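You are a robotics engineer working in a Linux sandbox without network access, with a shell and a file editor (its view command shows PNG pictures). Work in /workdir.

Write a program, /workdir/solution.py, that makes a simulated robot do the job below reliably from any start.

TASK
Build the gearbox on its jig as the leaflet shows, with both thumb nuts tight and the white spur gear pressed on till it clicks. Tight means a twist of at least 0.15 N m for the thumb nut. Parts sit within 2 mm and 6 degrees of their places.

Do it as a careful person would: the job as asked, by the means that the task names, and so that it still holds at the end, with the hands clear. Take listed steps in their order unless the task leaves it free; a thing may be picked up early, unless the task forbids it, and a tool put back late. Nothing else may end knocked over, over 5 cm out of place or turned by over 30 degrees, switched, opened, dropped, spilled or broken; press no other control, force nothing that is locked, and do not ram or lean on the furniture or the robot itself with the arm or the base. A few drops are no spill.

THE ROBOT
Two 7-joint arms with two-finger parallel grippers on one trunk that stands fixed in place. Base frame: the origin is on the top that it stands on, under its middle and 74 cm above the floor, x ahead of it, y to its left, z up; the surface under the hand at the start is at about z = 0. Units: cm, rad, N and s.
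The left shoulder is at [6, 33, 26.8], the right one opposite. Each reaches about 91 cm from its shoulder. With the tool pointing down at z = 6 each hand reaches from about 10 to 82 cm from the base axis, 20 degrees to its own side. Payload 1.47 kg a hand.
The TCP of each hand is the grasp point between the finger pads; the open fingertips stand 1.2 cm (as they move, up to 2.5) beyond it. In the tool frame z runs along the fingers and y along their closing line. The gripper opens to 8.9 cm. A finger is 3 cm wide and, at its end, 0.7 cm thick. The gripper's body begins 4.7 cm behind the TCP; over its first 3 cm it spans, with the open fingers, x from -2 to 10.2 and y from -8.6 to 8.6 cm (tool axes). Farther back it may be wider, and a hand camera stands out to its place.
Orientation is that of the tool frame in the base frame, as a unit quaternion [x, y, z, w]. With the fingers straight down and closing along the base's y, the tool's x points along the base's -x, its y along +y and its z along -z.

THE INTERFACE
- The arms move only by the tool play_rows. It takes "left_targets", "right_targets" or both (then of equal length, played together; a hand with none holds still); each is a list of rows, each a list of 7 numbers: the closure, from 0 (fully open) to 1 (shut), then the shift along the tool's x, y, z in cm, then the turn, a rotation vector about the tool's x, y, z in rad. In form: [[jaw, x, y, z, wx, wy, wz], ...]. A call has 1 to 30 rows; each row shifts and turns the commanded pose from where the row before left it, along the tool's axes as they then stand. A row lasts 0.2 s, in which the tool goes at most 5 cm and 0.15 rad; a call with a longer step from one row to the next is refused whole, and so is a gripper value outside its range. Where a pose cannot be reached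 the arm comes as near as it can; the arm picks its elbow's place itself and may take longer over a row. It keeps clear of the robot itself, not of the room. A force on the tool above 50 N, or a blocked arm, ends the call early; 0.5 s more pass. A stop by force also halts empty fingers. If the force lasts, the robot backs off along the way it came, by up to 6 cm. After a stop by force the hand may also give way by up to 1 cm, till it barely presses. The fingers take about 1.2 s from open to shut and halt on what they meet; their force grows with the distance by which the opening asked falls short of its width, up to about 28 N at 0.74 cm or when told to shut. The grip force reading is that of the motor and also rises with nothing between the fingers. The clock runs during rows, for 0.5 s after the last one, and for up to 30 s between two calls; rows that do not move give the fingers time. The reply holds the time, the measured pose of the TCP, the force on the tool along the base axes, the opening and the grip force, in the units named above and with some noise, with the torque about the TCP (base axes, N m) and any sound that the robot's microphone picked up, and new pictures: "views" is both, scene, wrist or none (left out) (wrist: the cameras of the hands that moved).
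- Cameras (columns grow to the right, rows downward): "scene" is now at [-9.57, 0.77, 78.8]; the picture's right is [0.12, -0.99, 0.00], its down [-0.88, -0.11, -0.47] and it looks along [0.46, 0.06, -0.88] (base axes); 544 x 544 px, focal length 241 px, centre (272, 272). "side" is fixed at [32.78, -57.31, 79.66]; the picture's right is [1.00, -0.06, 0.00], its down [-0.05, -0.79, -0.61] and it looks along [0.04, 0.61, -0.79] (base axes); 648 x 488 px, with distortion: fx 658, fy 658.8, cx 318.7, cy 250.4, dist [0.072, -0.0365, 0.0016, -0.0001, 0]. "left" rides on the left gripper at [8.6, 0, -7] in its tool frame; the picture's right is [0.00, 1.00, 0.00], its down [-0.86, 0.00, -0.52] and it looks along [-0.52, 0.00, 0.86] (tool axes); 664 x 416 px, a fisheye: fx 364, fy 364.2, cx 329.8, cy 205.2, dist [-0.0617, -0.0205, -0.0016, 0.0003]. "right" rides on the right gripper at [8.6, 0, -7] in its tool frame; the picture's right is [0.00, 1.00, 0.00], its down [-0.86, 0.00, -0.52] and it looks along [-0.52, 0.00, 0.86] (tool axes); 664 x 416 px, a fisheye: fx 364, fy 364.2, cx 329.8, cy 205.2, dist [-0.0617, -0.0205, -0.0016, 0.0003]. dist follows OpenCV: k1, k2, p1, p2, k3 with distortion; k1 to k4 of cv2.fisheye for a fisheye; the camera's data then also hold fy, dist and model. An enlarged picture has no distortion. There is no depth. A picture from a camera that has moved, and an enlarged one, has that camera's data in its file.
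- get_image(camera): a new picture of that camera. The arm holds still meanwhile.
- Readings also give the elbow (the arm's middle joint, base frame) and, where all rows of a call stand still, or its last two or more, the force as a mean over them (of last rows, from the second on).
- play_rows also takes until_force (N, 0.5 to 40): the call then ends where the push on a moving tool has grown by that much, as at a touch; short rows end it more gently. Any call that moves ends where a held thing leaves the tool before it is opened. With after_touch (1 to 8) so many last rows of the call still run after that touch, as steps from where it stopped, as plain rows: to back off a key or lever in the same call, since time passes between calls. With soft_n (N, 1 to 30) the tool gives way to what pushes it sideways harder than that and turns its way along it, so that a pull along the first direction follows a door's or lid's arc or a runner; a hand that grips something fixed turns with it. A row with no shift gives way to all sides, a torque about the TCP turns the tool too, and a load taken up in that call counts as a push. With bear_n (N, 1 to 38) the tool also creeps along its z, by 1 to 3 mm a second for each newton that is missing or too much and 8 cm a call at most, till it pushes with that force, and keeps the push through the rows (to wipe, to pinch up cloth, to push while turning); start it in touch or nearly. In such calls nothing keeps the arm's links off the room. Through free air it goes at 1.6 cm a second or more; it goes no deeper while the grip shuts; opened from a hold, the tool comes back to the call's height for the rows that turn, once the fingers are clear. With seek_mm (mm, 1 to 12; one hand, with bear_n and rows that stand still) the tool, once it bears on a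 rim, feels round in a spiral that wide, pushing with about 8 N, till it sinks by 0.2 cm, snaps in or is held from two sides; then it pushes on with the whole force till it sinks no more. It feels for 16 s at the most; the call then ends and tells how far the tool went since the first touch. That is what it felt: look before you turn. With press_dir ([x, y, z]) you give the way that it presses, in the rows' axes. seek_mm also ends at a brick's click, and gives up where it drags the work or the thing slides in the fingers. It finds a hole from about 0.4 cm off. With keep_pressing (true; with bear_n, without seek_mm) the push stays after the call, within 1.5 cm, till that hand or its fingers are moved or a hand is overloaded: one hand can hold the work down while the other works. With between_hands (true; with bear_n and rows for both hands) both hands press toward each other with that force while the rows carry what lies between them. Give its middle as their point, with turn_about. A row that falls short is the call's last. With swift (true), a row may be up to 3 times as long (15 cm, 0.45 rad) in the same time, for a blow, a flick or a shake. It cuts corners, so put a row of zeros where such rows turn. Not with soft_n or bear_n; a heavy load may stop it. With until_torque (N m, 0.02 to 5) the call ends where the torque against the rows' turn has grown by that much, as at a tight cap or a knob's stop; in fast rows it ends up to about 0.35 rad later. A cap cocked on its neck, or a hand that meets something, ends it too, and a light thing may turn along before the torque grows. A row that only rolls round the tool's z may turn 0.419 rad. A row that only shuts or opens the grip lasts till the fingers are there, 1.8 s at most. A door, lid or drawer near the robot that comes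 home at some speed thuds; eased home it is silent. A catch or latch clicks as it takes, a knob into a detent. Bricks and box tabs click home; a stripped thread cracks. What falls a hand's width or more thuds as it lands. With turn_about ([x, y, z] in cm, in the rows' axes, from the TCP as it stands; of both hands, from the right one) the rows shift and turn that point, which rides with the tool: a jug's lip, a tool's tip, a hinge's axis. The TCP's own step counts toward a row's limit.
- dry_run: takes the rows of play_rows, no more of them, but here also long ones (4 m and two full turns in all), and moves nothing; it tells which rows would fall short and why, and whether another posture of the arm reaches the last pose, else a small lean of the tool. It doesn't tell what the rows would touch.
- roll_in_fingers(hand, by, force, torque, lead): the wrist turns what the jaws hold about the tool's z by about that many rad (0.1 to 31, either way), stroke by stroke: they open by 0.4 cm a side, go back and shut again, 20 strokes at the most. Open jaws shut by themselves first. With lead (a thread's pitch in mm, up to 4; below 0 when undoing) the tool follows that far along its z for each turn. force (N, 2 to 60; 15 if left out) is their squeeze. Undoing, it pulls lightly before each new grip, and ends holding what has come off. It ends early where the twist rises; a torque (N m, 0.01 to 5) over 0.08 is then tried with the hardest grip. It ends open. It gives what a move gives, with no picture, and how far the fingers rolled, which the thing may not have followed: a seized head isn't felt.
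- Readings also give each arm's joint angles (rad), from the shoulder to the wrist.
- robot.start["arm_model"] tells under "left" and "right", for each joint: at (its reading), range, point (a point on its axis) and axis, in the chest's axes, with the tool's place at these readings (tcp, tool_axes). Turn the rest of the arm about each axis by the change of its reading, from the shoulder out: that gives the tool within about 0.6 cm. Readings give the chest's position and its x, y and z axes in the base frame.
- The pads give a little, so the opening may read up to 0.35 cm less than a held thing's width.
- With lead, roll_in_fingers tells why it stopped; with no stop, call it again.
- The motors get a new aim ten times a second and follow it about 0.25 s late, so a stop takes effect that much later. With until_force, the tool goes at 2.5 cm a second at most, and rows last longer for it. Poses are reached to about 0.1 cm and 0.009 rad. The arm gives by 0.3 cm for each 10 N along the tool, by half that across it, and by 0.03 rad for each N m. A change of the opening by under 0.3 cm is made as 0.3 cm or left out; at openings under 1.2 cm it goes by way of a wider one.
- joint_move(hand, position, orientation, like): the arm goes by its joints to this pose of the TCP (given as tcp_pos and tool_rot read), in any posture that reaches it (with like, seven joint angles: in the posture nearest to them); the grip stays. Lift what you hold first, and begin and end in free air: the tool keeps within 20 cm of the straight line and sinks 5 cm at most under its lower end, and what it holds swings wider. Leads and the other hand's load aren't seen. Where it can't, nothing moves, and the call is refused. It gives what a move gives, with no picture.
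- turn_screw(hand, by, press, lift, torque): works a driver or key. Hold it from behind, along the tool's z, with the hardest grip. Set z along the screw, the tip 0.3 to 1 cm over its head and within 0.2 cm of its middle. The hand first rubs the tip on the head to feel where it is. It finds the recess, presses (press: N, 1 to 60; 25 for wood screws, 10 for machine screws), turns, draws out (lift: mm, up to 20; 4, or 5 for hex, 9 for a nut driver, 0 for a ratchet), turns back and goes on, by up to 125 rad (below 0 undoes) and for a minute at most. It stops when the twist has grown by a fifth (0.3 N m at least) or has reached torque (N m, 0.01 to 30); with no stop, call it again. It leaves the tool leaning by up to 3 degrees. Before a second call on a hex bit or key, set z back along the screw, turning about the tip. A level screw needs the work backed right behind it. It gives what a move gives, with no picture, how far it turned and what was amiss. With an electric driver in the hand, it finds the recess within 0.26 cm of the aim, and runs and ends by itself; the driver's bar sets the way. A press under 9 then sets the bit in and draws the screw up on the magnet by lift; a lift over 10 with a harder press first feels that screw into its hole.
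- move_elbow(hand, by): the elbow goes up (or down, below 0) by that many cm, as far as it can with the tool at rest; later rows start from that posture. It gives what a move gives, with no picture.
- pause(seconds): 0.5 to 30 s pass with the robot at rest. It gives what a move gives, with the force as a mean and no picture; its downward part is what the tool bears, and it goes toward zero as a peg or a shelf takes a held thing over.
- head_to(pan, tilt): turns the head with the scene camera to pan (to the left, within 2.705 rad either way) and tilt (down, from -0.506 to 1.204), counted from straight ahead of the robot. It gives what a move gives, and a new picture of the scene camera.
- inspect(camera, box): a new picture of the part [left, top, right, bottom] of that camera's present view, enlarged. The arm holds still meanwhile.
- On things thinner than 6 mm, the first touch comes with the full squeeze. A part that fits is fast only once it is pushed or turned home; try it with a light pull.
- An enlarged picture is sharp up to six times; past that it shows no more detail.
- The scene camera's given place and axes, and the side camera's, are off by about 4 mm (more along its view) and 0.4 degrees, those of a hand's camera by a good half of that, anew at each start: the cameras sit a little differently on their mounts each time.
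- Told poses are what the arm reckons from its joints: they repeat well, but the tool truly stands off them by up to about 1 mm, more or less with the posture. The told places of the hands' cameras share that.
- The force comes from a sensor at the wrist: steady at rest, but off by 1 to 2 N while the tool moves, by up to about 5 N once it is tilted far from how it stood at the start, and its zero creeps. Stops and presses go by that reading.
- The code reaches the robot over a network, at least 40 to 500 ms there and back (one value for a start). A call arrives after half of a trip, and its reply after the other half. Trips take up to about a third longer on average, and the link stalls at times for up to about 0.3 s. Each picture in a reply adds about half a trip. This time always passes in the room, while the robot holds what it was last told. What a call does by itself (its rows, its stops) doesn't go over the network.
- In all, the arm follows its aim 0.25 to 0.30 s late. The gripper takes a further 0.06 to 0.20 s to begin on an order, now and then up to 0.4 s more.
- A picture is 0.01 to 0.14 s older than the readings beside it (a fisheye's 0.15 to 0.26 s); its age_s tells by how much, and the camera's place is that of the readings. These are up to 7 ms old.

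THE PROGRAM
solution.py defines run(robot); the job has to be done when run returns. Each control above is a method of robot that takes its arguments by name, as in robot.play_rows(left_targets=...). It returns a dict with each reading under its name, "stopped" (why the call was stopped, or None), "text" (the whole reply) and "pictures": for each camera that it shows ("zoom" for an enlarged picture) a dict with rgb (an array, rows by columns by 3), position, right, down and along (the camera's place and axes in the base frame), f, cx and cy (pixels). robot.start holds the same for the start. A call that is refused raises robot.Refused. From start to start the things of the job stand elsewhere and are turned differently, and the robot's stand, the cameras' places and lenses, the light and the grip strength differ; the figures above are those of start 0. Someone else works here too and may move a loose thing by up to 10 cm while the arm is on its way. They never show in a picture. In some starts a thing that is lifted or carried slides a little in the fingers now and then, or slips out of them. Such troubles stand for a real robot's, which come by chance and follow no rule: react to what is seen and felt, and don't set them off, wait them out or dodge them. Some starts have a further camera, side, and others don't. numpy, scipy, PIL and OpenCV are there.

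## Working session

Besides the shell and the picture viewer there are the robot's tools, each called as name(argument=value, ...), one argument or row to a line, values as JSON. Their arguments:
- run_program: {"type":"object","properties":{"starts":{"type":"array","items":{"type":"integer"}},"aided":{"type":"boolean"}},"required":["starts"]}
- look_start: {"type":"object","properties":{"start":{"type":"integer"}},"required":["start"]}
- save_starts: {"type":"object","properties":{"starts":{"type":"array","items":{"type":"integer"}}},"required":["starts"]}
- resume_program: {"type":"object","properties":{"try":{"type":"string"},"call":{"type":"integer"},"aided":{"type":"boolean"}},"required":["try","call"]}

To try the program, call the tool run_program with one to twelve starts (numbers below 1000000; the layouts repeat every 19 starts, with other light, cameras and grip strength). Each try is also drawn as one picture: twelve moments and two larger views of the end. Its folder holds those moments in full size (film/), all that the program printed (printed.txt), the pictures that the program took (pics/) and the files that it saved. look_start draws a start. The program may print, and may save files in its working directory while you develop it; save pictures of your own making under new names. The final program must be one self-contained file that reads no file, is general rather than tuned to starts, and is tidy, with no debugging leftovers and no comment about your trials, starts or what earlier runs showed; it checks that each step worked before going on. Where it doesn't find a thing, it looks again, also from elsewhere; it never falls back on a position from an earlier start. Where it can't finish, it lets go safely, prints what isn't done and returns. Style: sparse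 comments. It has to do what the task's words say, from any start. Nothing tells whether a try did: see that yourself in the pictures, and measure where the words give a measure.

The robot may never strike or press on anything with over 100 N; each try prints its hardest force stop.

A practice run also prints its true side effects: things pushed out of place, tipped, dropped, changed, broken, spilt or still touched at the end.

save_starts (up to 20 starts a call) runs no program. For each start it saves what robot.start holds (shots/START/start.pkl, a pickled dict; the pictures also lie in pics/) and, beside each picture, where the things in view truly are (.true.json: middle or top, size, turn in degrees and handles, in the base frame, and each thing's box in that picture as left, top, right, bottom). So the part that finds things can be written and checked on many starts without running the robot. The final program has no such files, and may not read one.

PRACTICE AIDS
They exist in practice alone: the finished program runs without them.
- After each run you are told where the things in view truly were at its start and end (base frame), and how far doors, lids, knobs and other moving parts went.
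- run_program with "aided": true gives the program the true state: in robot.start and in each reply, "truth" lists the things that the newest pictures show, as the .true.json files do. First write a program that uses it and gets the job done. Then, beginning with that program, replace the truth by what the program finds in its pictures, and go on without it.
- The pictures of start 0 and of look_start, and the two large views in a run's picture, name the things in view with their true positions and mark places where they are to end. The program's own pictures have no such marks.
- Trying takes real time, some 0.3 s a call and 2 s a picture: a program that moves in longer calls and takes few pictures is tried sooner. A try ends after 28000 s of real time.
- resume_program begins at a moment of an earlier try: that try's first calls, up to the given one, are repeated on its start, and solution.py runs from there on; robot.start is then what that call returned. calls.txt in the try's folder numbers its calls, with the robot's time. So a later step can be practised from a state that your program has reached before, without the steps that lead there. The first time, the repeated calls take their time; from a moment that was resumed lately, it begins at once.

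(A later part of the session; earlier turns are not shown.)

View /workdir/view/a.png

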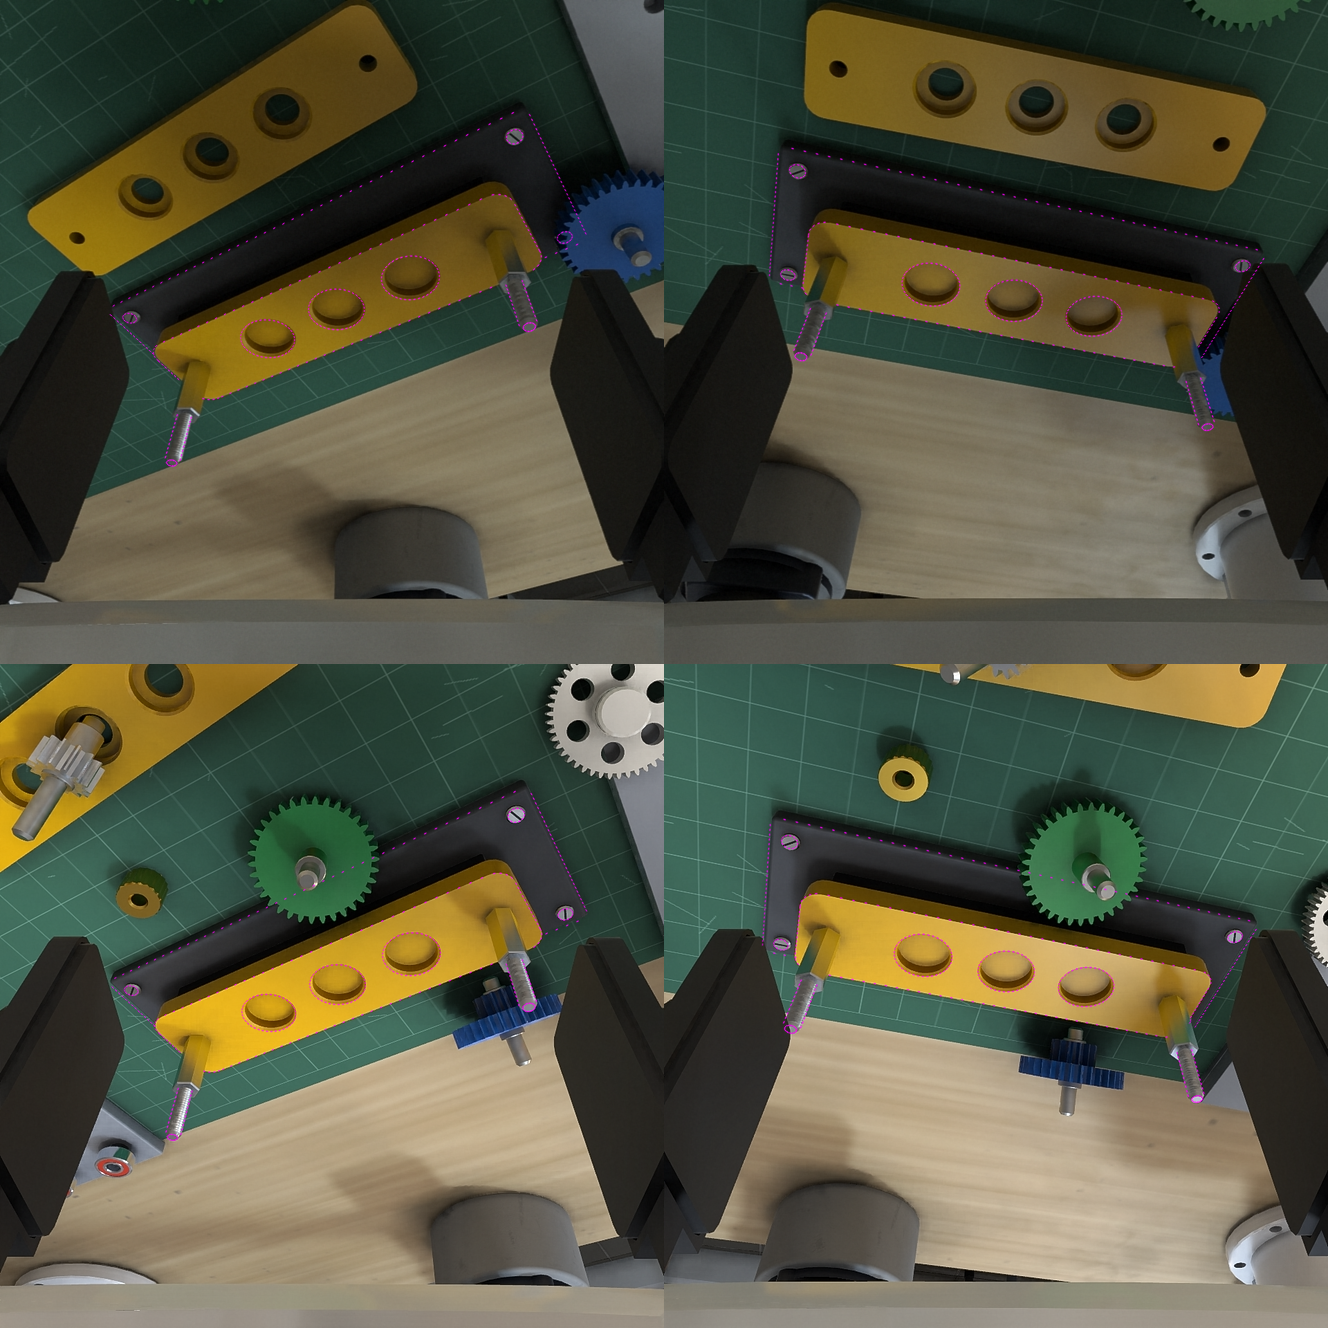

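```bash
cd /workdir; ls; wc -l src/* dev/* tools/*; cat src/a_head.py src/b_kin.py src/c_solid.py
```

```text
dev
pics
runs
shots
solution.py
src
start0
tools
view
   62 src/a_head.py
  117 src/b_kin.py
   63 src/c_solid.py
  182 src/d_parts.py
  254 src/e_vision.py
  229 src/f_arm.py
   30 dev/dbg.py
   23 dev/dims.py
   25 dev/e1.py
   25 dev/e2.py
   18 dev/e3.py
   16 dev/e4.py
   23 dev/e5.py
   19 dev/e6.py
   13 dev/e7.py
   49 dev/e8.py
   97 dev/lib0.py
    8 dev/mounts.pkl
   24 dev/t_col.py
   14 dev/t_jig.py
   25 dev/t_kin.py
   51 dev/vis0.py
   14 tools/geo.py
    8 tools/load.py
   16 tools/mont.py
   25 tools/off.py
   19 tools/pics.py
   10 tools/starts.py
   19 tools/top.py
 1478 total
"""Builds the gearbox on its jig. Lengths are in cm, angles in rad."""
import cv2
import numpy as np
from scipy import ndimage
from scipy.spatial.transform import Rotation

PI = np.pi
X, Y, Z = np.eye(3)


class Trouble(Exception):
    """A step did not work out."""


def unit(v):
    return v / np.maximum(np.linalg.norm(v, axis=-1, keepdims=True), 1e-9)


def norm(v):
    return np.linalg.norm(v, axis=-1)


def dot(a, b):
    return (a * b).sum(-1)


def wrap(a, period=2 * PI):
    return (a + period / 2) % period - period / 2


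def rot(v):
    v = np.asarray(v, float)
    return Rotation.from_rotvec(v.reshape(-1, 3)).as_matrix().reshape(v.shape + (3,))


def rotvec(R):
    return Rotation.from_matrix(R).as_rotvec()


def heading(a):
    return np.stack([np.cos(a), np.sin(a), 0 * a], -1)


def frame(z, x):
    """Axes with the given z, and x as near the given one as can be."""
    z, x = np.broadcast_arrays(unit(z), x)
    y = unit(np.cross(z, x))
    return np.stack([np.cross(y, z), y, z], -1)


def facing(a):
    """Tool pointing down, with its camera side toward the azimuth a."""
    return frame(-Z, heading(a))


def tilt_of(axis):
    return float(np.arccos(np.clip(axis[2], -1, 1)))


def chain(a, b, n, r):
    """Balls (x, y, z, radius) in a row."""
    return np.c_[np.linspace(a, b, n), np.full(n, r)]


# ---------------------------------------------------------------- the arm's geometry

# Balls round the left arm's links, from its shoulder, with all joints at zero. The right arm mirrors it.
LINKS = [
    (0, np.r_[[[0, 0, -26.8, 6.5], [-7.5, 0, -24, 2.5]], chain([0, 0, -22], [0, 0, -10], 4, 5.1)]),
    (1, chain([0, 0, -5], [0, 0.5, 0], 2, 6.2)),
    (2, np.r_[chain([0, -7, 0], [0, -7, 11], 3, 5.8), chain([0, -3.5, 13], [0, 0, 15], 2, 5.8)]),
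    (3, chain([0, 0, 20], [5.25, -0.5, 29.3], 3, 5.8)),
    (4, np.r_[chain([5.25, 6.5, 29.3], [-2.5, 6.5, 41], 3, 5.4), chain([-2.5, 2.5, 43], [-2.5, 0, 46], 2, 5.2)]),
    (5, np.r_[chain([-2.5, 0, 50], [-2.5, 4, 57], 3, 4.8), chain([-2.5, 5, 63.6], [-2.5, -0.5, 63.6], 2, 5.0)]),
    (6, chain([-10.1, 0, 62], [-10.1, 0, 71], 3, 4.8)),
]


def hand_balls(opening):
    """Balls that enclose the gripper and its camera, in the tool frame."""
    face, tip = opening / 2, fingertip(opening)
    balls = [chain([0, -2.2, -11], [0, 2.2, -11], 2, 4.0), chain([0, -3, -7.2], [0, 3, -7.2], 3, 2.9),
             chain([4.5, 0, -12], [9.2, 0, -8], 3, 2.3), chain([-4.3, 0, -11.5], [-4.3, 0, -8.6], 2, 2.3)]
    for s in (-1, 1):
        for back, out, r, n in [(0.4, 0.35, 0.42, 4), (1.2, 0.4, 0.5, 4), (2.1, 0.45, 0.58, 3), (3.1, 0.6, 0.7, 3),
                                (4.4, 1.2, 1.2, 2), (6.1, 2.4, 1.5, 2)]:
            edge = max(1.55 - r, 0.4)
            balls.append(chain([-edge, s * (face + out), tip - back], [edge, s * (face + out), tip - back], n, r))
        balls.append([[0, s * (face + 6.2) / 2, -6.4, 2.0]])
    return np.vstack(balls)


def fingertip(opening):
    """How far the fingertips stand beyond the TCP."""
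    return float(np.sqrt(5.5 ** 2 - (opening / 2 - 0.9) ** 2) - 2.98)


class Kinematics:
    def __init__(self, model, chest):
        self.limits = np.array(model['range'])
        self.point, self.axis = np.array(model['point']) + chest, unit(np.array(model['axis']))
        self.tcp = np.array(model['tcp']) + chest
        self.tool = Rotation.from_matrix(np.array(model['tool_axes']).T).as_matrix()
        R, t = self.links(-np.array(model['at']))
        self.point = np.einsum('kij,kj->ki', R[:7], self.point) + t[:7]
        self.axis = np.einsum('kij,kj->ki', R[:7], self.axis)
        self.tcp, self.tool = R[7] @ self.tcp + t[7], R[7] @ self.tool
        self.shoulder = self.point[1]
        self.owner = np.concatenate([[k] * len(b) for k, b in LINKS])
        self.balls = np.vstack([b for _, b in LINKS]) * [1, np.sign(self.shoulder[1]), 1, 1] + np.r_[self.shoulder, 0]

    def links(self, q):
        """Rotation and shift of each link, for any array of postures."""
        turns = rot(self.axis * q[..., None])
        R, t = [np.broadcast_to(np.eye(3), q.shape[:-1] + (3, 3))], [np.zeros(q.shape[:-1] + (3,))]
        for k in range(7):
            R.append(R[k] @ turns[..., k, :, :])
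            t.append(t[k] + (R[k] - R[k + 1]) @ self.point[k])
        return np.stack(R, -3), np.stack(t, -2)

    def pose(self, q):
        R, t = self.links(q)
        return R[..., 7, :, :] @ self.tcp + t[..., 7, :], R[..., 7, :, :] @ self.tool

    def body(self, q, hand):
        """Middles and radii of the links' balls, followed by the hand's."""
        R, t = self.links(q)
        arm = np.einsum('...kij,kj->...ki', R[..., self.owner, :, :], self.balls[:, :3]) + t[..., self.owner, :]
        local = hand[:, :3] @ self.tool.T + self.tcp
        tool = np.einsum('...ij,kj->...ki', R[..., 7, :, :], local) + t[..., 7:, :]
        return np.concatenate([arm, tool], -2), np.r_[self.balls[:, 3], hand[:, 3]]

    def postures(self, p, R):
        """All postures that reach a pose, in steps of the last joint."""
        a = self.axis
        q7 = np.tile(np.linspace(-2.95, 2.95, 119), 2)
        branch = np.repeat([1, -1], 119)[:, None]
        R6 = R @ self.tool.T @ rot(-q7[:, None] * a[6])
        reach = p + R6 @ (self.point[5] - self.tcp) - self.shoulder
        upper, fore = self.point[3] - self.shoulder, self.point[5] - self.point[3]
        c, s = upper @ fore, upper @ np.cross(a[3], fore)
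        bend = (dot(reach, reach) - upper @ upper - fore @ fore) / 2 / np.hypot(c, s)
        q4 = np.arctan2(s, c) + np.arccos(np.clip(bend, -1, 1))
        R4 = rot(q4[:, None] * a[3])
        home, a5, a6 = unit(upper + R4 @ fore), R4 @ a[4], R6 @ a[5]
        across = unit(reach) - dot(unit(reach), a6)[:, None] * a6
        k = (dot(home, a5) / np.maximum(norm(across), 1e-6))[:, None]
        forearm = k * unit(across) + branch * np.sqrt(np.clip(1 - k * k, 0, 1)) * np.cross(a6, unit(across))
        R3 = frame(reach, forearm) @ frame(home, a5).swapaxes(1, 2)
        q1, q2 = np.arctan2(R3[:, 1, 2], R3[:, 0, 2]), np.arccos(np.clip(R3[:, 2, 2], -1, 1))
        q3 = np.arctan2(R3[:, 2, 1], -R3[:, 2, 0])
        wrist = (R3 @ R4).swapaxes(1, 2) @ R6
        m, n = wrist @ a[5], a[4] @ wrist
        q5 = np.arctan2(m @ np.cross(a[4], a[5]), m @ a[5])
        q6 = -np.arctan2(n @ np.cross(a[5], a[4]), n @ a[4])
        sense = np.sign([a[0, 2], a[1, 1], a[2, 2], 1, 1, 1, 1])
        real = (np.abs(bend) < 0.995) & (np.abs(k[:, 0]) < 1)
        q = np.vstack([np.stack([wrap(q1 + f), g * q2, wrap(q3 + f), q4, q5, q6, q7], 1)[real] * sense
                       for f, g in ((0, 1), (PI, -1))])
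        return q[self.room(q) > 0.06]

    def room(self, q):
        return np.minimum(q - self.limits[:, 0], self.limits[:, 1] - q).min(-1)

    def follow(self, q, p, R):
        """The postures that the arm slides into from q on its way to a pose, and which of them arrive."""
        q = q.copy()
        for _ in range(12):
            L, t = self.links(q)
            at = L[:, 7] @ self.tcp + t[:, 7]
            miss = np.c_[(p - at) / 30, rotvec(R @ (L[:, 7] @ self.tool).swapaxes(1, 2))]
            if np.abs(miss).max() < 1e-3:
                break
            axes = np.einsum('nkij,kj->nki', L[:, :7], self.axis)
            points = np.einsum('nkij,kj->nki', L[:, :7], self.point) + t[:, :7]
            J = np.concatenate([np.cross(axes, at[:, None] - points) / 30, axes], 2)
            step = (J @ np.linalg.solve(J.swapaxes(1, 2) @ J + 1e-4 * np.eye(6), miss[..., None]))[..., 0]
            q += step / np.maximum(1, np.abs(step).max(1, keepdims=True) / 0.2)
        return q, (np.abs(miss).max(1) < 3e-3) & (self.room(q) > 0.03)


# ---------------------------------------------------------------- solids

def block(middle, half, corner=0.0, R=np.eye(3)):
    """A box with rounded upright edges, as one row: middle, half sizes, corner radius, axes."""
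    return np.r_[middle, half, corner, R.ravel()][None]


def drum(r, z0, z1, x=0.0, y=0.0):
    return block([x, y, (z0 + z1) / 2], [r, r, (z1 - z0) / 2], r)


def moved(solids, p, R):
    axes = R @ solids[:, 7:].reshape(-1, 3, 3)
    return np.c_[solids[:, :3] @ R.T + p, solids[:, 3:7], axes.reshape(-1, 9)]


def inside_axes(points, solids, shift=True):
    axes = solids[:, 7:].reshape(-1, 3, 3)
    local = (points @ axes.transpose(1, 0, 2).reshape(3, -1)).reshape(points.shape[:-1] + (-1, 3))
    return local - np.einsum('mi,mij->mj', solids[:, :3], axes) if shift else local


def corner_distance(a, b):
    return np.hypot(np.maximum(a, 0), np.maximum(b, 0)) + np.minimum(np.maximum(a, b), 0)


def outline_distance(local, solids):
    r = solids[:, 6]
    return corner_distance(np.abs(local[..., 0]) - solids[:, 3] + r, np.abs(local[..., 1]) - solids[:, 4] + r) - r


def distance(points, solids):
    """Signed distance from each point to the nearest solid."""
    local = inside_axes(points, solids)
    return corner_distance(outline_distance(local, solids), np.abs(local[..., 2]) - solids[:, 5]).min(-1, initial=99)


def hidden(points, eye, solids, skin=0.03):
    """Which points have a solid between them and the eye."""
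    a, d = inside_axes(points, solids), inside_axes(unit(eye - points), solids, False)
    ends = (np.array([-1, 1])[:, None, None] * (solids[:, 5] - skin) - a[..., 2]) / (d[..., 2] + 1e-9)
    enter, leave = np.maximum(ends.min(0), 0), np.minimum(ends.max(0), norm(eye - points)[:, None])
    nearest = np.clip(-dot(a[..., :2], d[..., :2]) / (dot(d[..., :2], d[..., :2]) + 1e-9), enter, leave)
    t = np.stack([enter, nearest, leave])[..., None]
    return ((outline_distance(a + t * d, solids).min(0) < -skin) & (leave > enter)).any(1)


def behind_balls(points, eye, middles, radii):
    ray, to = unit(points - eye), middles - eye
    along = ray @ to.T
    return ((dot(to, to) - along ** 2 < radii ** 2) & (along > 0) & (along < norm(points - eye)[:, None])).any(1)


MAST = np.vstack([drum(5.3, 0, 3.2), drum(3.6, 3, 7.5), block([-1.9, 0, 8.9], [9.3, 2.45, 1.8], 0.6),
                  block([-8.2, 0, 41], [1.8, 1.8, 32], 1.8, rot(-0.245 * Y)), drum(8, 68, 86, -12)])
BENCH = block([0, 0, -50], [300, 300, 50])


def wall(point, normal):
    """The half space behind a plane."""
    return block(np.asarray(point) - 100 * normal, [400, 400, 100], 0, frame(normal, normal[[1, 2, 0]] + 0.1))
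```

```bash
cd /workdir; cat src/d_parts.py src/e_vision.py
```

```text
# ---------------------------------------------------------------- what the things look like

YELLOW, GREEN, BLUE, RED, GREY, WHITE, DARK = range(7)


def ring(r, z, x=0.0, y=0.0, weight=1.0, pitch=0.2):
    """Edges are rows of place, direction and weight."""
    a = np.linspace(0, 2 * PI, max(12, int(2 * PI * r / pitch)), endpoint=False)
    return np.c_[r * heading(a) + [x, y, z], heading(a + PI / 2), np.full(len(a), weight)]


def edge(a, b, weight=1.0, pitch=0.3):
    a, b = np.array(a, float), np.array(b, float)
    n = int(norm(b - a) / pitch) + 1
    return np.c_[a + (np.arange(n)[:, None] + 0.5) / n * (b - a), np.tile(np.r_[unit(b - a), weight], (n, 1))]


def rectangle(x, y, z, corner=0.0, weight=1.0, pitch=0.5):
    a, b = x - corner, y - corner
    sides = [edge([s * x, -b, z], [s * x, b, z], weight, pitch) for s in (-1, 1)]
    sides += [edge([-a, s * y, z], [a, s * y, z], weight, pitch / 2) for s in (-1, 1)]
    if corner > 0.5:
        arcs = ring(corner, z, weight=weight, pitch=pitch / 2)[1:]
        arcs[:, :2] += np.sign(arcs[:, :2]) * [a, b]
        sides.append(arcs)
    return np.vstack(sides)


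def around(edges, n):
    turns = rot(np.arange(n)[:, None] * 2 * PI / n * Z)
    return np.vstack([np.c_[edges[:, :3] @ R.T, edges[:, 3:6] @ R.T, edges[:, 6]] for R in turns])


def teeth(n, root, tip, wide, narrow, z0, z1, pitch=0.25):
    tooth = [edge([tip, 0, z0 + 0.1], [tip, 0, z1 - 0.1], 0.5, 0.5)]
    for z in (z0, z1):
        tooth += [edge([root, s * wide, z], [tip, s * narrow, z], 1, pitch) for s in (-1, 1)]
        tooth.append(np.r_[root * heading(PI / n) + z * Z, heading(PI / n + PI / 2), 1][None])
    return around(np.vstack(tooth), n)


def dots(colour, r, z, weight=1.0, n=10):
    """Paint is rows of place, colour and weight."""
    return np.c_[r * heading(np.arange(n) * 2 * PI / n) + z * Z, np.tile([colour, weight], (n, 1))]


def patch(colour, xs, ys, z, weight=1.0):
    return np.array([[x, y, z, colour, weight] for x in xs for y in ys])


def shaft_edges(top):
    rims = [ring(0.25, z) for z in (0, top)] + [ring(0.39, z) for z in (0.14, top - 0.14)]
    return np.vstack(rims + [ring(0.6, 2.88), ring(0.6, 0.62, weight=0.5)])


def leanings(*tilts):
    """Attitudes of a round thing: for each tilt (in degrees), evenly spread directions."""
    return [rot(np.radians(t) * heading(a)) for t in tilts
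            for a in np.linspace(0, 2 * PI, max(1, int(20 * np.sin(np.radians(t)))), endpoint=False)]


def turnings(span, step):
    return [rot(a * Z) for a in np.radians(np.arange(-span, span, step))]


class Kind:
    """A sort of thing in its own axes: z along its axis, the origin under its foot."""

    def __init__(self, name, solids, edges, paint, attitudes, pattern=None, period=0.0, smooth=(), grain=0.14):
        self.name, self.solids, self.attitudes, self.grain = name, np.vstack(solids), attitudes, grain
        self.edges, self.paint = np.vstack(edges), np.vstack(paint)
        self.pattern, self.period = np.zeros((0, 7)) if pattern is None else np.vstack(pattern), period
        self.smooth = self.solids[list(smooth)]
        self.height = (self.solids[:, 2] + self.solids[:, 5]).max()
        self.middle = self.height / 2 * Z
        self.size = norm(self.edges[:, :3] - self.middle).max() if pattern is None else \
            norm(np.r_[self.edges, self.pattern][:, :3] - self.middle).max()
        self.round = not self.solids[:, :2].any() and np.allclose(self.solids[:, 3], self.solids[:, 6])

    def sides(self, eye):
        """The outlines of the smooth cylinders as seen from a point."""
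        lines = [np.zeros((0, 7))]
        for x, y, z, r, _, half in self.smooth[:, :6]:
            to = eye[:2] - [x, y]
            for s in (-1, 1) if norm(to) > 3 * r else ():
                at = r * heading(np.arctan2(to[1], to[0]) + s * np.arccos(r / norm(to))) + [x, y, z]
                lines.append(edge(at - (half - 0.1) * Z, at + (half - 0.1) * Z, 0.8, 0.2))
        return np.vstack(lines)

    def depth(self, R):
        """How far the thing reaches below its middle."""
        up, s = R[2], self.solids
        flat = (s[:, 3:5] - s[:, 6:7]) @ np.abs(up[:2]) + s[:, 6] * norm(up[:2])
        return (flat + s[:, 5] * abs(up[2]) - (s[:, :3] - self.middle) @ up).max()


def shafted_gear(name, colour, z0, z1, pinion=()):
    return Kind(name, [drum(0.39, 0, 4.2), drum(0.6, 0.6, 2.9), drum(2.76, z0, z1), *pinion], [shaft_edges(4.2)],
                [dots(colour, r, z) for r in (1.4, 2.2) for z in (z0, z1)] + [dots(colour, 2.76, (z0 + z1) / 2)],
                leanings(0, 19, 37, 55, 125, 143, 161, 180), [teeth(35, 2.44, 2.76, 0.125, 0.045, z0, z1, 0.4)],
                2 * PI / 35, (0, 1), 0.17)


POCKETS, POSTS = (-3.6, 0.0, 3.6), (-7.6, 7.6)
JIG = Kind('jig', [block([0, 0, 0.4], [3.8, 10.8, 0.4], 0.3), block([0, 0, 1.85], [2.2, 8.8, 1.05], 0.8)]
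           + [drum(r, 2.9, top, 0, y) for y in POSTS for r, top in ((0.58, 5.4), (0.3, 7.5))],
           [rectangle(2.2, 8.8, 2.87, 0.8), rectangle(3.8, 10.8, 0.75, 0.3, 0.4)] + [ring(1.21, 2.9, 0, y) for y in POCKETS]
           + [ring(0.2, 7.5, 0, y) for y in POSTS] + [ring(0.32, 0.99, x, y) for x in (-2.92, 2.92) for y in (-9.92, 9.92)],
           [patch(YELLOW, (-1.7, 1.7), np.linspace(-8, 8, 9), 2.9), patch(DARK, (-2, 0, 2), (-10, 10), 0.8, 2),
            patch(BLUE, [-3.2], (-1.4, 1.4), 0.8), patch(GREEN, [-3.2], (-5, -2.2), 0.8)],
           turnings(180, 4), smooth=(3, 5), grain=0.3)
PLATE = Kind('top plate', [block([0, 0, 0.45], [2.2, 8.8, 0.45], 0.8)],
             [rectangle(2.2, 8.8, z, 0.8) for z in (0.03, 0.87)] + [ring(1.21, 0.9, 0, y) for y in POCKETS]
             + [ring(0.75, 0, 0, y) for y in POCKETS] + [ring(0.35, z, 0, y) for y in POSTS for z in (0, 0.9)],
             [patch(YELLOW, (-1.7, 1.7), np.linspace(-8, 8, 9), z) for z in (0, 0.9)],
             turnings(90, 4) + [R @ rot(PI * Y) for R in turnings(90, 4)], grain=0.25)
BEARING = Kind('bearing', [drum(1.1, 0, 0.7)],
               [ring(r, z) for r in (0.6, 0.92) for z in (0, 0.7)] + [ring(1.1, z, weight=0.7) for z in (0.05, 0.65)],
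               [dots(RED, 0.76, z) for z in (0, 0.7)], leanings(0, 25, 50, 90), smooth=[0], grain=0.1)
NUT = Kind('thumb nut', [drum(0.98, 0, 1.2)],
           [ring(r, z) for r in (0.43, 0.945) for z in (0, 1.2)] + [ring(0.34, z, weight=0.7) for z in (0.02, 1.18)],
           [dots(YELLOW, 0.7, z) for z in (0, 1.2)], leanings(0, 25, 50, 90), smooth=[0], grain=0.11)
OUTPUT = shafted_gear('output gear', GREEN, 0.8, 1.6)
IDLER = shafted_gear('idler gear', BLUE, 1.75, 2.6, [drum(1.19, 0.7, 1.75)])
INPUT = Kind('input gear', [drum(0.39, 0, 5.2), drum(0.6, 0.6, 2.9), drum(1.19, 1.7, 2.7)], [shaft_edges(5.2)],
             [dots(GREY, 0.72, z, 0.4) for z in (1.7, 2.7)], leanings(0, 19, 37, 55, 72, 90, 108, 125, 143, 161, 180),
             [teeth(13, 0.83, 1.19, 0.13, 0.04, 1.7, 2.7, 0.2)], 2 * PI / 13, (0, 1), 0.12)
SPUR = Kind('spur gear', [drum(0.85, 0, 1.6), drum(2.44, 0, 0.6)], [ring(0.76, 1.6), ring(0.85, 1.5, weight=0.7)],
            [dots(GREY, r, z) for r in (0.95, 2.08) for z in (0, 0.6)], leanings(0, 19, 37, 143, 161, 180),
            [teeth(48, 2.22, 2.44, 0.08, 0.03, 0, 0.6), *(around(ring(0.4, z, 1.5), 6) for z in (0, 0.6))], PI / 3, [0], 0.15)


class Thing:
    def __init__(self, kind, p, R=np.eye(3), score=0.0):
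        self.kind, self.p, self.R, self.score = kind, np.array(p, float), R, score

    @property
    def middle(self):
        return self.p + self.R @ self.kind.middle

    @property
    def axis(self):
        return self.R[:, 2]

    def solids(self):
        return moved(self.kind.solids, self.p, self.R)

    def shifted(self, shift, turn=np.zeros(3), spin=0.0):
        R = rot(turn) @ self.R @ rot(spin * Z)
        return Thing(self.kind, self.middle + shift - R @ self.kind.middle, R, self.score)

    def carried(self, p, R):
        return Thing(self.kind, p + R @ self.p, R @ self.R, self.score)

    def relative(self, p, R):
        return Thing(self.kind, (self.p - p) @ R, R.T @ self.R, self.score)

    def features(self, view, cover=None):
        """The edges that a camera sees, which of them spin with the thing, and its paint; in its own axes."""
        kind, eye = self.kind, (view.eye - self.p) @ self.R
        edges = np.vstack([kind.pattern, kind.edges, kind.sides(eye)])
        points = np.r_[edges[:, :3], kind.paint[:, :3]]
        seen = ~hidden(points, eye, kind.solids)
        if cover is not None:
            seen &= view.sees(points @ self.R.T + self.p, cover)
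        spins = np.arange(len(edges)) < len(kind.pattern)
        return edges[seen[:len(edges)]], spins[seen[:len(edges)]], kind.paint[seen[len(edges):]]

    def balls(self):
        """Balls that fill the thing, to keep it clear of others."""
        balls = []
        for x, y, z, hx, hy, hz, r in self.kind.solids[:, :7]:
            if hy <= hz:
                balls.append(chain([x, y, z - hz + hx], [x, y, z + hz - hx], int(hz / hx) + 1, hx))
            elif hx == hy:
                balls.append(np.c_[ring(hx - hz, z, pitch=2 * hz)[:, :3], np.full(len(ring(hx - hz, z, pitch=2 * hz)), hz)])
            else:
                balls += [chain([s * (hx - hz), hz - hy, z], [s * (hx - hz), hy - hz, z], 13, hz) for s in (-1, 1)]
        balls = np.vstack(balls)
        return np.c_[balls[:, :3] @ self.R.T + self.p, balls[:, 3]]


# ---------------------------------------------------------------- seeing

NOTHING = np.zeros((0, 16))


def ramp(v, low, high):
    return np.clip((v - low) / (high - low), 0, 1)


def smoothed(image, sigma):
    return cv2.GaussianBlur(image, (0, 0), sigma)


def sample(image, uv):
    flat = uv.reshape(-1, uv.shape[-2], 2).astype(np.float32)
    return cv2.remap(image, flat, None, cv2.INTER_LINEAR).reshape(uv.shape[:-1] + image.shape[2:])


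def doubled(t):
    """The normal to an image direction, at twice its angle, so that its sign does not matter."""
    t = unit(t)
    return np.stack([t[..., 1] ** 2 - t[..., 0] ** 2, -2 * t[..., 0] * t[..., 1]], -1)


class View:
    """A pinhole picture with its camera. A hand's camera is placed by that hand's calibration."""

    def __init__(self, picture, arm=None):
        self.rgb, self.f, self.arm = picture['rgb'], picture['f'], arm
        self.centre = np.array([picture['cx'], picture['cy']]) - 0.5
        self.size = np.array(self.rgb.shape[1::-1])
        self.eye = np.array(picture['position'], float)
        self.axes = Rotation.from_matrix(np.array([picture['right'], picture['down'], picture['along']]).T).as_matrix()
        self.blockers = np.zeros((0, 3)), np.zeros(0)
        self.cache = {}
        if arm is not None:
            self.tool = arm.p.copy(), self.axes @ CAMERA_AXES.T
            self.place()

    def place(self):
        self.eye, self.axes = self.arm.camera(*self.tool)

    def project(self, points):
        v = (points - self.eye) @ self.axes
        return self.f * v[..., :2] / np.maximum(v[..., 2:], 0.1) + self.centre

    def ground(self, uv, z):
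        ray = np.c_[(uv - self.centre) / self.f, np.ones(len(uv))] @ self.axes.T
        return self.eye + ray * (z - self.eye[2]) / np.minimum(ray[:, 2:], -1e-3)

    def scale(self, point):
        return self.f / max((point - self.eye) @ self.axes[:, 2], 1)

    def sees(self, points, cover=NOTHING):
        uv = self.project(points)
        return (((uv > 2) & (uv < self.size - 3)).all(1) & ~hidden(points, self.eye, cover)
                & ~behind_balls(points, self.eye, *self.blockers))

    def colours(self):
        if 'colours' not in self.cache:
            rgb = smoothed(self.rgb.astype(np.float32), 1.0)
            logs = np.log(rgb + 6)
            u, v, light = logs[..., 0] - logs[..., 1], logs[..., 1] - logs[..., 2], rgb.max(2) / np.median(rgb.max(2))
            grey = ramp(np.hypot(u, v - 0.03), 0.24, 0.14)
            self.cache['colours'] = [
                ramp(v, 0.38, 0.58) * ramp(u, -0.05, 0.08) * ramp(u, 0.6, 0.45), ramp(v, 0.24, 0.36) * ramp(u, -0.2, -0.33),
                ramp(v, -0.2, -0.33) * ramp(u, -0.15, -0.3), ramp(u, 0.38, 0.58) * ramp(v, 0.55, 0.35),
                grey, grey * ramp(light, 0.95, 1.25), grey * ramp(light, 1.1, 0.8)]
        return self.cache['colours']

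    def slopes(self, sigma):
        """Edge strength by direction, and the same evened out so that faint edges count like bold ones."""
        sigma = 1.5 ** max(0, round(np.log(sigma / 0.8) / np.log(1.5))) * 0.8
        if sigma not in self.cache:
            image = smoothed(np.sqrt(self.rgb.astype(np.float32) + 4), sigma)
            gx, gy = (cv2.Sobel(image, cv2.CV_32F, *d) for d in ((1, 0), (0, 1)))
            xx, yy, xy = dot(gx, gx), dot(gy, gy), dot(gx, gy)
            raw = np.dstack([xx - yy, 2 * xy]) / np.float32(max(np.percentile(xx + yy, 40), 0.02 / sigma ** 2))
            strength = norm(raw)
            peak = smoothed(cv2.dilate(strength, np.ones((int(3 * sigma) | 1,) * 2, np.uint8)), sigma / 2)
            self.cache[sigma] = raw, raw / (peak + 8)[..., None]
        return self.cache[sigma]

    def pooled(self, grain, point):
        """Edge directions and colours, spread over `grain` cm at the depth of a point."""
        scale = self.scale(point)
        fine, pool = max(0.8, 0.022 * scale, 0.2 * grain * scale), 1.3 ** round(np.log(grain * scale) / np.log(1.3))
        if ('pool', pool) not in self.cache:
            shrink = max(1, int(pool / 1.5))
            small = [cv2.resize(m[:len(m) // shrink * shrink, :m.shape[1] // shrink * shrink], None, fx=1 / shrink,
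                                fy=1 / shrink, interpolation=cv2.INTER_AREA) for m in [self.slopes(fine)[1]] + self.colours()]
            gain = np.float32(np.hypot(pool, fine) / fine)
            field = smoothed(small[0], pool / shrink) * gain
            field /= np.maximum(1, norm(field) / 0.9)[..., None]
            self.cache['pool', pool] = shrink, field, [smoothed(2 * m - 1, 0.5 * pool / shrink) for m in small[1:]]
        return self.cache['pool', pool]


def weights(edges, paint):
    """Shares of edges and paint in a score. A thing that shows little cannot score in full."""
    return edges[:, 6] / (edges[:, 6].sum() + 15), 0.3 * paint[:, 4] / (np.abs(paint[:, 4]).sum() + 3)


def scores(thing, views, grain, shifts, turns, spins, cover=NOTHING):
    """How well the thing matches the pictures after each of some small moves."""
    total, kind = 0, thing.kind
    R = rot(turns) @ thing.R
    for view in views:
        edges, spinning, paint = thing.features(view, cover)
        shrink, field, colours = view.pooled(grain, thing.middle)
        we, wp = weights(edges, paint)

        def pixels(points, R):
            return (view.project((points - kind.middle) @ R.swapaxes(1, 2) + (thing.middle + shifts)[:, None]) + 0.5) / shrink - 0.5

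        for some, turn in ((spinning, R @ rot(spins[:, None] * Z)), (~spinning, R)):
            if some.any():
                uv = pixels(edges[some, :3], turn)
                along = doubled(pixels(edges[some, :3] + 0.02 * edges[some, 3:6], turn) - uv)
                total = total + dot(sample(field, uv), along) @ we[some]
        for c in np.unique(paint[:, 3]):
            some = paint[:, 3] == c
            total = total + sample(colours[int(c)], pixels(paint[some, :3], R)) @ wp[some]
    return total / len(views) + np.zeros(len(shifts))


def climb(thing, views, spread, grains, cover=NOTHING, axes=np.eye(3), tries=160):
    """Moves the thing to where it matches best, by trying ever smaller random moves."""
    random, kind = np.random.default_rng(0), thing.kind
    shape = np.diag(np.r_[spread, 0.5 * kind.period] ** 2 + 1e-12)
    for n, grain in enumerate(grains):
        moves = random.multivariate_normal(np.zeros(7), shape, tries)
        moves[0] = 0
        if n < len(grains) // 2:
            moves[1::3, 6] = (random.random(len(moves[1::3])) - 0.5) * kind.period
        shifts, turns = moves[:, :3] @ axes.T, moves[:, 3:6] @ axes.T
        if kind.round:
            turns -= np.outer(turns @ thing.axis, thing.axis)
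        score = scores(thing, views, grain, shifts, turns, moves[:, 6], cover)
        best = np.argsort(-score)[:tries // 10]
        top = best[0]
        share = np.exp((score[best] - score[top]) / (0.5 * (score[top] - score[best[-1]]) + 1e-6))
        share /= share.sum()
        spin = moves[top, 6] + share @ np.clip(wrap(moves[best, 6] - moves[top, 6], kind.period + 1e-9), -0.1 * kind.period, 0.1 * kind.period)
        thing = thing.shifted(share @ shifts[best], share @ turns[best], spin)
        thing.score = score[top]
        shape = 0.45 * shape + 0.55 * np.cov(moves[best].T)
    return thing


def guesses(kind, views, point, radius, attitudes, heights=(0.0,), keep=6):
    """Likely poses near a point, by matching the thing in each attitude at every place."""
    grain = max(kind.grain, 1.2 / views[0].scale(point))
    steps = np.arange(-radius, radius + 1e-6, grain)
    depths = np.array([kind.depth(R) for R in attitudes])
    levels = np.arange(depths.min() + heights[0], depths.max() + heights[-1] + 2 * grain, 1.5 * grain)
    grid = np.stack(np.meshgrid(levels, point[0] + steps, point[1] + steps, indexing='ij'), -1)[..., [1, 2, 0]]
    middle = np.r_[point[:2], depths[0] + np.mean(heights)]
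    crops = []
    for view in views:
        shrink, field, colours = view.pooled(grain, middle)
        step, at = 0.8 * grain * view.scale(middle), view.project(middle)
        offsets = np.round((view.project(grid) - at) / step).astype(int)
        half = int(1.5 * kind.size / (0.8 * grain)) + 1
        span = min(np.abs(offsets).max(), 200)
        line = np.arange(-half - span, half + span + 1) * step
        uv = (at + np.stack(np.meshgrid(line, line), -1) + 0.5) / shrink - 0.5
        used = [int(c) for c in np.unique(kind.paint[:, 3])]
        layers = [*cv2.split(sample(field, uv)), *(sample(colours[c], uv) for c in used)]
        index = np.clip(offsets + span, 0, 2 * span) @ [1, 2 * span + 1]
        crops.append((view, step, at, half, used, layers, index))
    found = []
    for R, depth in zip(attitudes, depths):
        some = np.nonzero((levels > depth + heights[0] - 0.76 * grain) & (levels < depth + heights[-1] + 0.76 * grain))[0]
        centre = np.r_[point[:2], levels[some].mean()]
        thing, total = Thing(kind, centre - R @ kind.middle, R), 0
        for view, step, at, half, used, layers, index in crops:
            edges, _, paint = thing.features(view)
            we, wp = weights(edges, paint)
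            points = np.r_[edges[:, :3], paint[:, :3], edges[:, :3] + 0.02 * edges[:, 3:6]] @ R.T + thing.p
            uv, n = (view.project(points) - view.project(centre)) / step, len(edges)
            cells = np.clip(np.round(uv).astype(int) + half, 0, 2 * half) @ [1, 2 * half + 1]
            along = doubled(uv[-n:] - uv[:n]) * we[:, None]
            parts = [(cells[:n], along[:, 0]), (cells[:n], along[:, 1])] + [(cells[n:-n], wp * (paint[:, 3] == c)) for c in used]
            match = sum(cv2.matchTemplate(layer, np.bincount(*part, (2 * half + 1) ** 2).reshape(2 * half + 1, -1).astype(np.float32),
                                          cv2.TM_CCORR) for layer, part in zip(layers, parts))
            total = total + match.ravel()[index[some]] / len(views)
        for _ in range(2):
            best = np.unravel_index(total.argmax(), total.shape)
            place = grid[some[best[0]], best[1], best[2]]
            found.append(Thing(kind, place - R @ kind.middle, R, total[best]))
            total[:, norm(grid[0, ..., :2] - place[:2]) < 1.2] = -1
    found.sort(key=lambda t: -t.score)
    kept = []
    for thing in found:
        if len(kept) < keep and all(norm(thing.middle - k.middle) > 1.0 or thing.axis @ k.axis < 0.88 for k in kept):
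            kept.append(thing)
    return kept


def settle(thing, views, spread, cover=NOTHING, axes=np.eye(3), reaches=(0.12, 0.08, 0.05, 0.04), calibrate=None):
    """Fits the thing's edges to those in the pictures. Its score becomes the share of them that are there."""
    spread = np.r_[spread, thing.kind.period, [0.3] * 3 + [0.006] * 3 if calibrate else [0] * 6] + 1e-7
    gone = np.r_[np.zeros(7), calibrate.mount if calibrate else np.zeros(6)]
    for reach in reaches:
        rows, misses, trust, shares = [], [], [], []
        for view in views:
            edges, spinning, _ = thing.features(view, cover)
            if len(edges) < 5:
                shares.append(0)
                continue
            points, along = edges[:, :3] @ thing.R.T + thing.p, edges[:, 3:6] @ thing.R.T
            uv, scale = view.project(points), view.scale(thing.middle)
            t = unit(view.project(points + 0.01 * along) - uv)
            n, far = t[:, ::-1] * [1, -1], max(reach * scale, 1.6)
            raw, even = view.slopes(max(far / 5, 0.012 * scale))
            d = np.linspace(-1.2 * far, 1.2 * far, 25)
            where = uv[:, None] + d[:, None] * n[:, None]
            profile = np.sqrt(np.maximum(dot(sample(raw, where), doubled(t)[:, None]), 0))
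            peaks = (profile[:, 1:-1] >= profile[:, 2:]) & (profile[:, 1:-1] > profile[:, :-2])
            i, j = np.arange(len(uv)), (peaks * np.sqrt(profile[:, 1:-1]) * np.exp(-(d[1:-1] / far) ** 2)).argmax(1) + 1
            a, b, c = profile[i, j - 1], profile[i, j], profile[i, j + 1]
            miss = (d[j] + (d[1] - d[0]) * np.clip(0.5 * (a - c) / np.minimum(a - 2 * b + c, -1e-6), -1, 1)) / far
            clear = ramp(dot(sample(even, where)[i, j], doubled(t)), 0.1, 0.5) * peaks.any(1) * edges[:, 6]
            v = (points - view.eye) @ view.axes
            g = np.c_[n, -dot(n, v[:, :2]) / v[:, 2]] @ view.axes.T * view.f / v[:, 2:] / far
            turn = np.cross(points - thing.middle, g)
            spin = turn @ thing.axis
            if thing.kind.round:
                turn = turn - np.outer(spin, thing.axis)
            camera = -np.c_[g @ view.tool[1], np.cross(points - view.eye, g) @ view.tool[1]] if calibrate else np.zeros((len(g), 6))
            rows.append(np.c_[g @ axes, turn @ axes, spin * spinning, camera])
            misses.append(miss)
            trust.append(clear)
            shares.append(clear @ np.exp(-(miss / 0.7) ** 2) / (edges[:, 6].sum() + 5))
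        if not rows:
            thing.score, thing.shares = 0, shares
            return thing
        J, miss, trust = np.vstack(rows), np.concatenate(misses), np.concatenate(trust)
        step = np.zeros(13)
        for _ in range(5):
            w = 2 * trust / (1 + ((miss - J @ step) / 0.45) ** 2) ** 2
            step = np.linalg.solve(J.T @ (J * w[:, None]) + np.diag(spread ** -2), J.T @ (w * miss) - gone / spread ** 2)
        gone += step
        turn = axes @ step[3:6]
        thing = thing.shifted(axes @ step[:3], turn - thing.kind.round * (turn @ thing.axis) * thing.axis, step[6])
        thing.score, thing.shares = np.mean(shares), shares
        if calibrate:
            calibrate.mount = calibrate.mount + step[7:]
            for view in views:
                view.place()
    return thing
```

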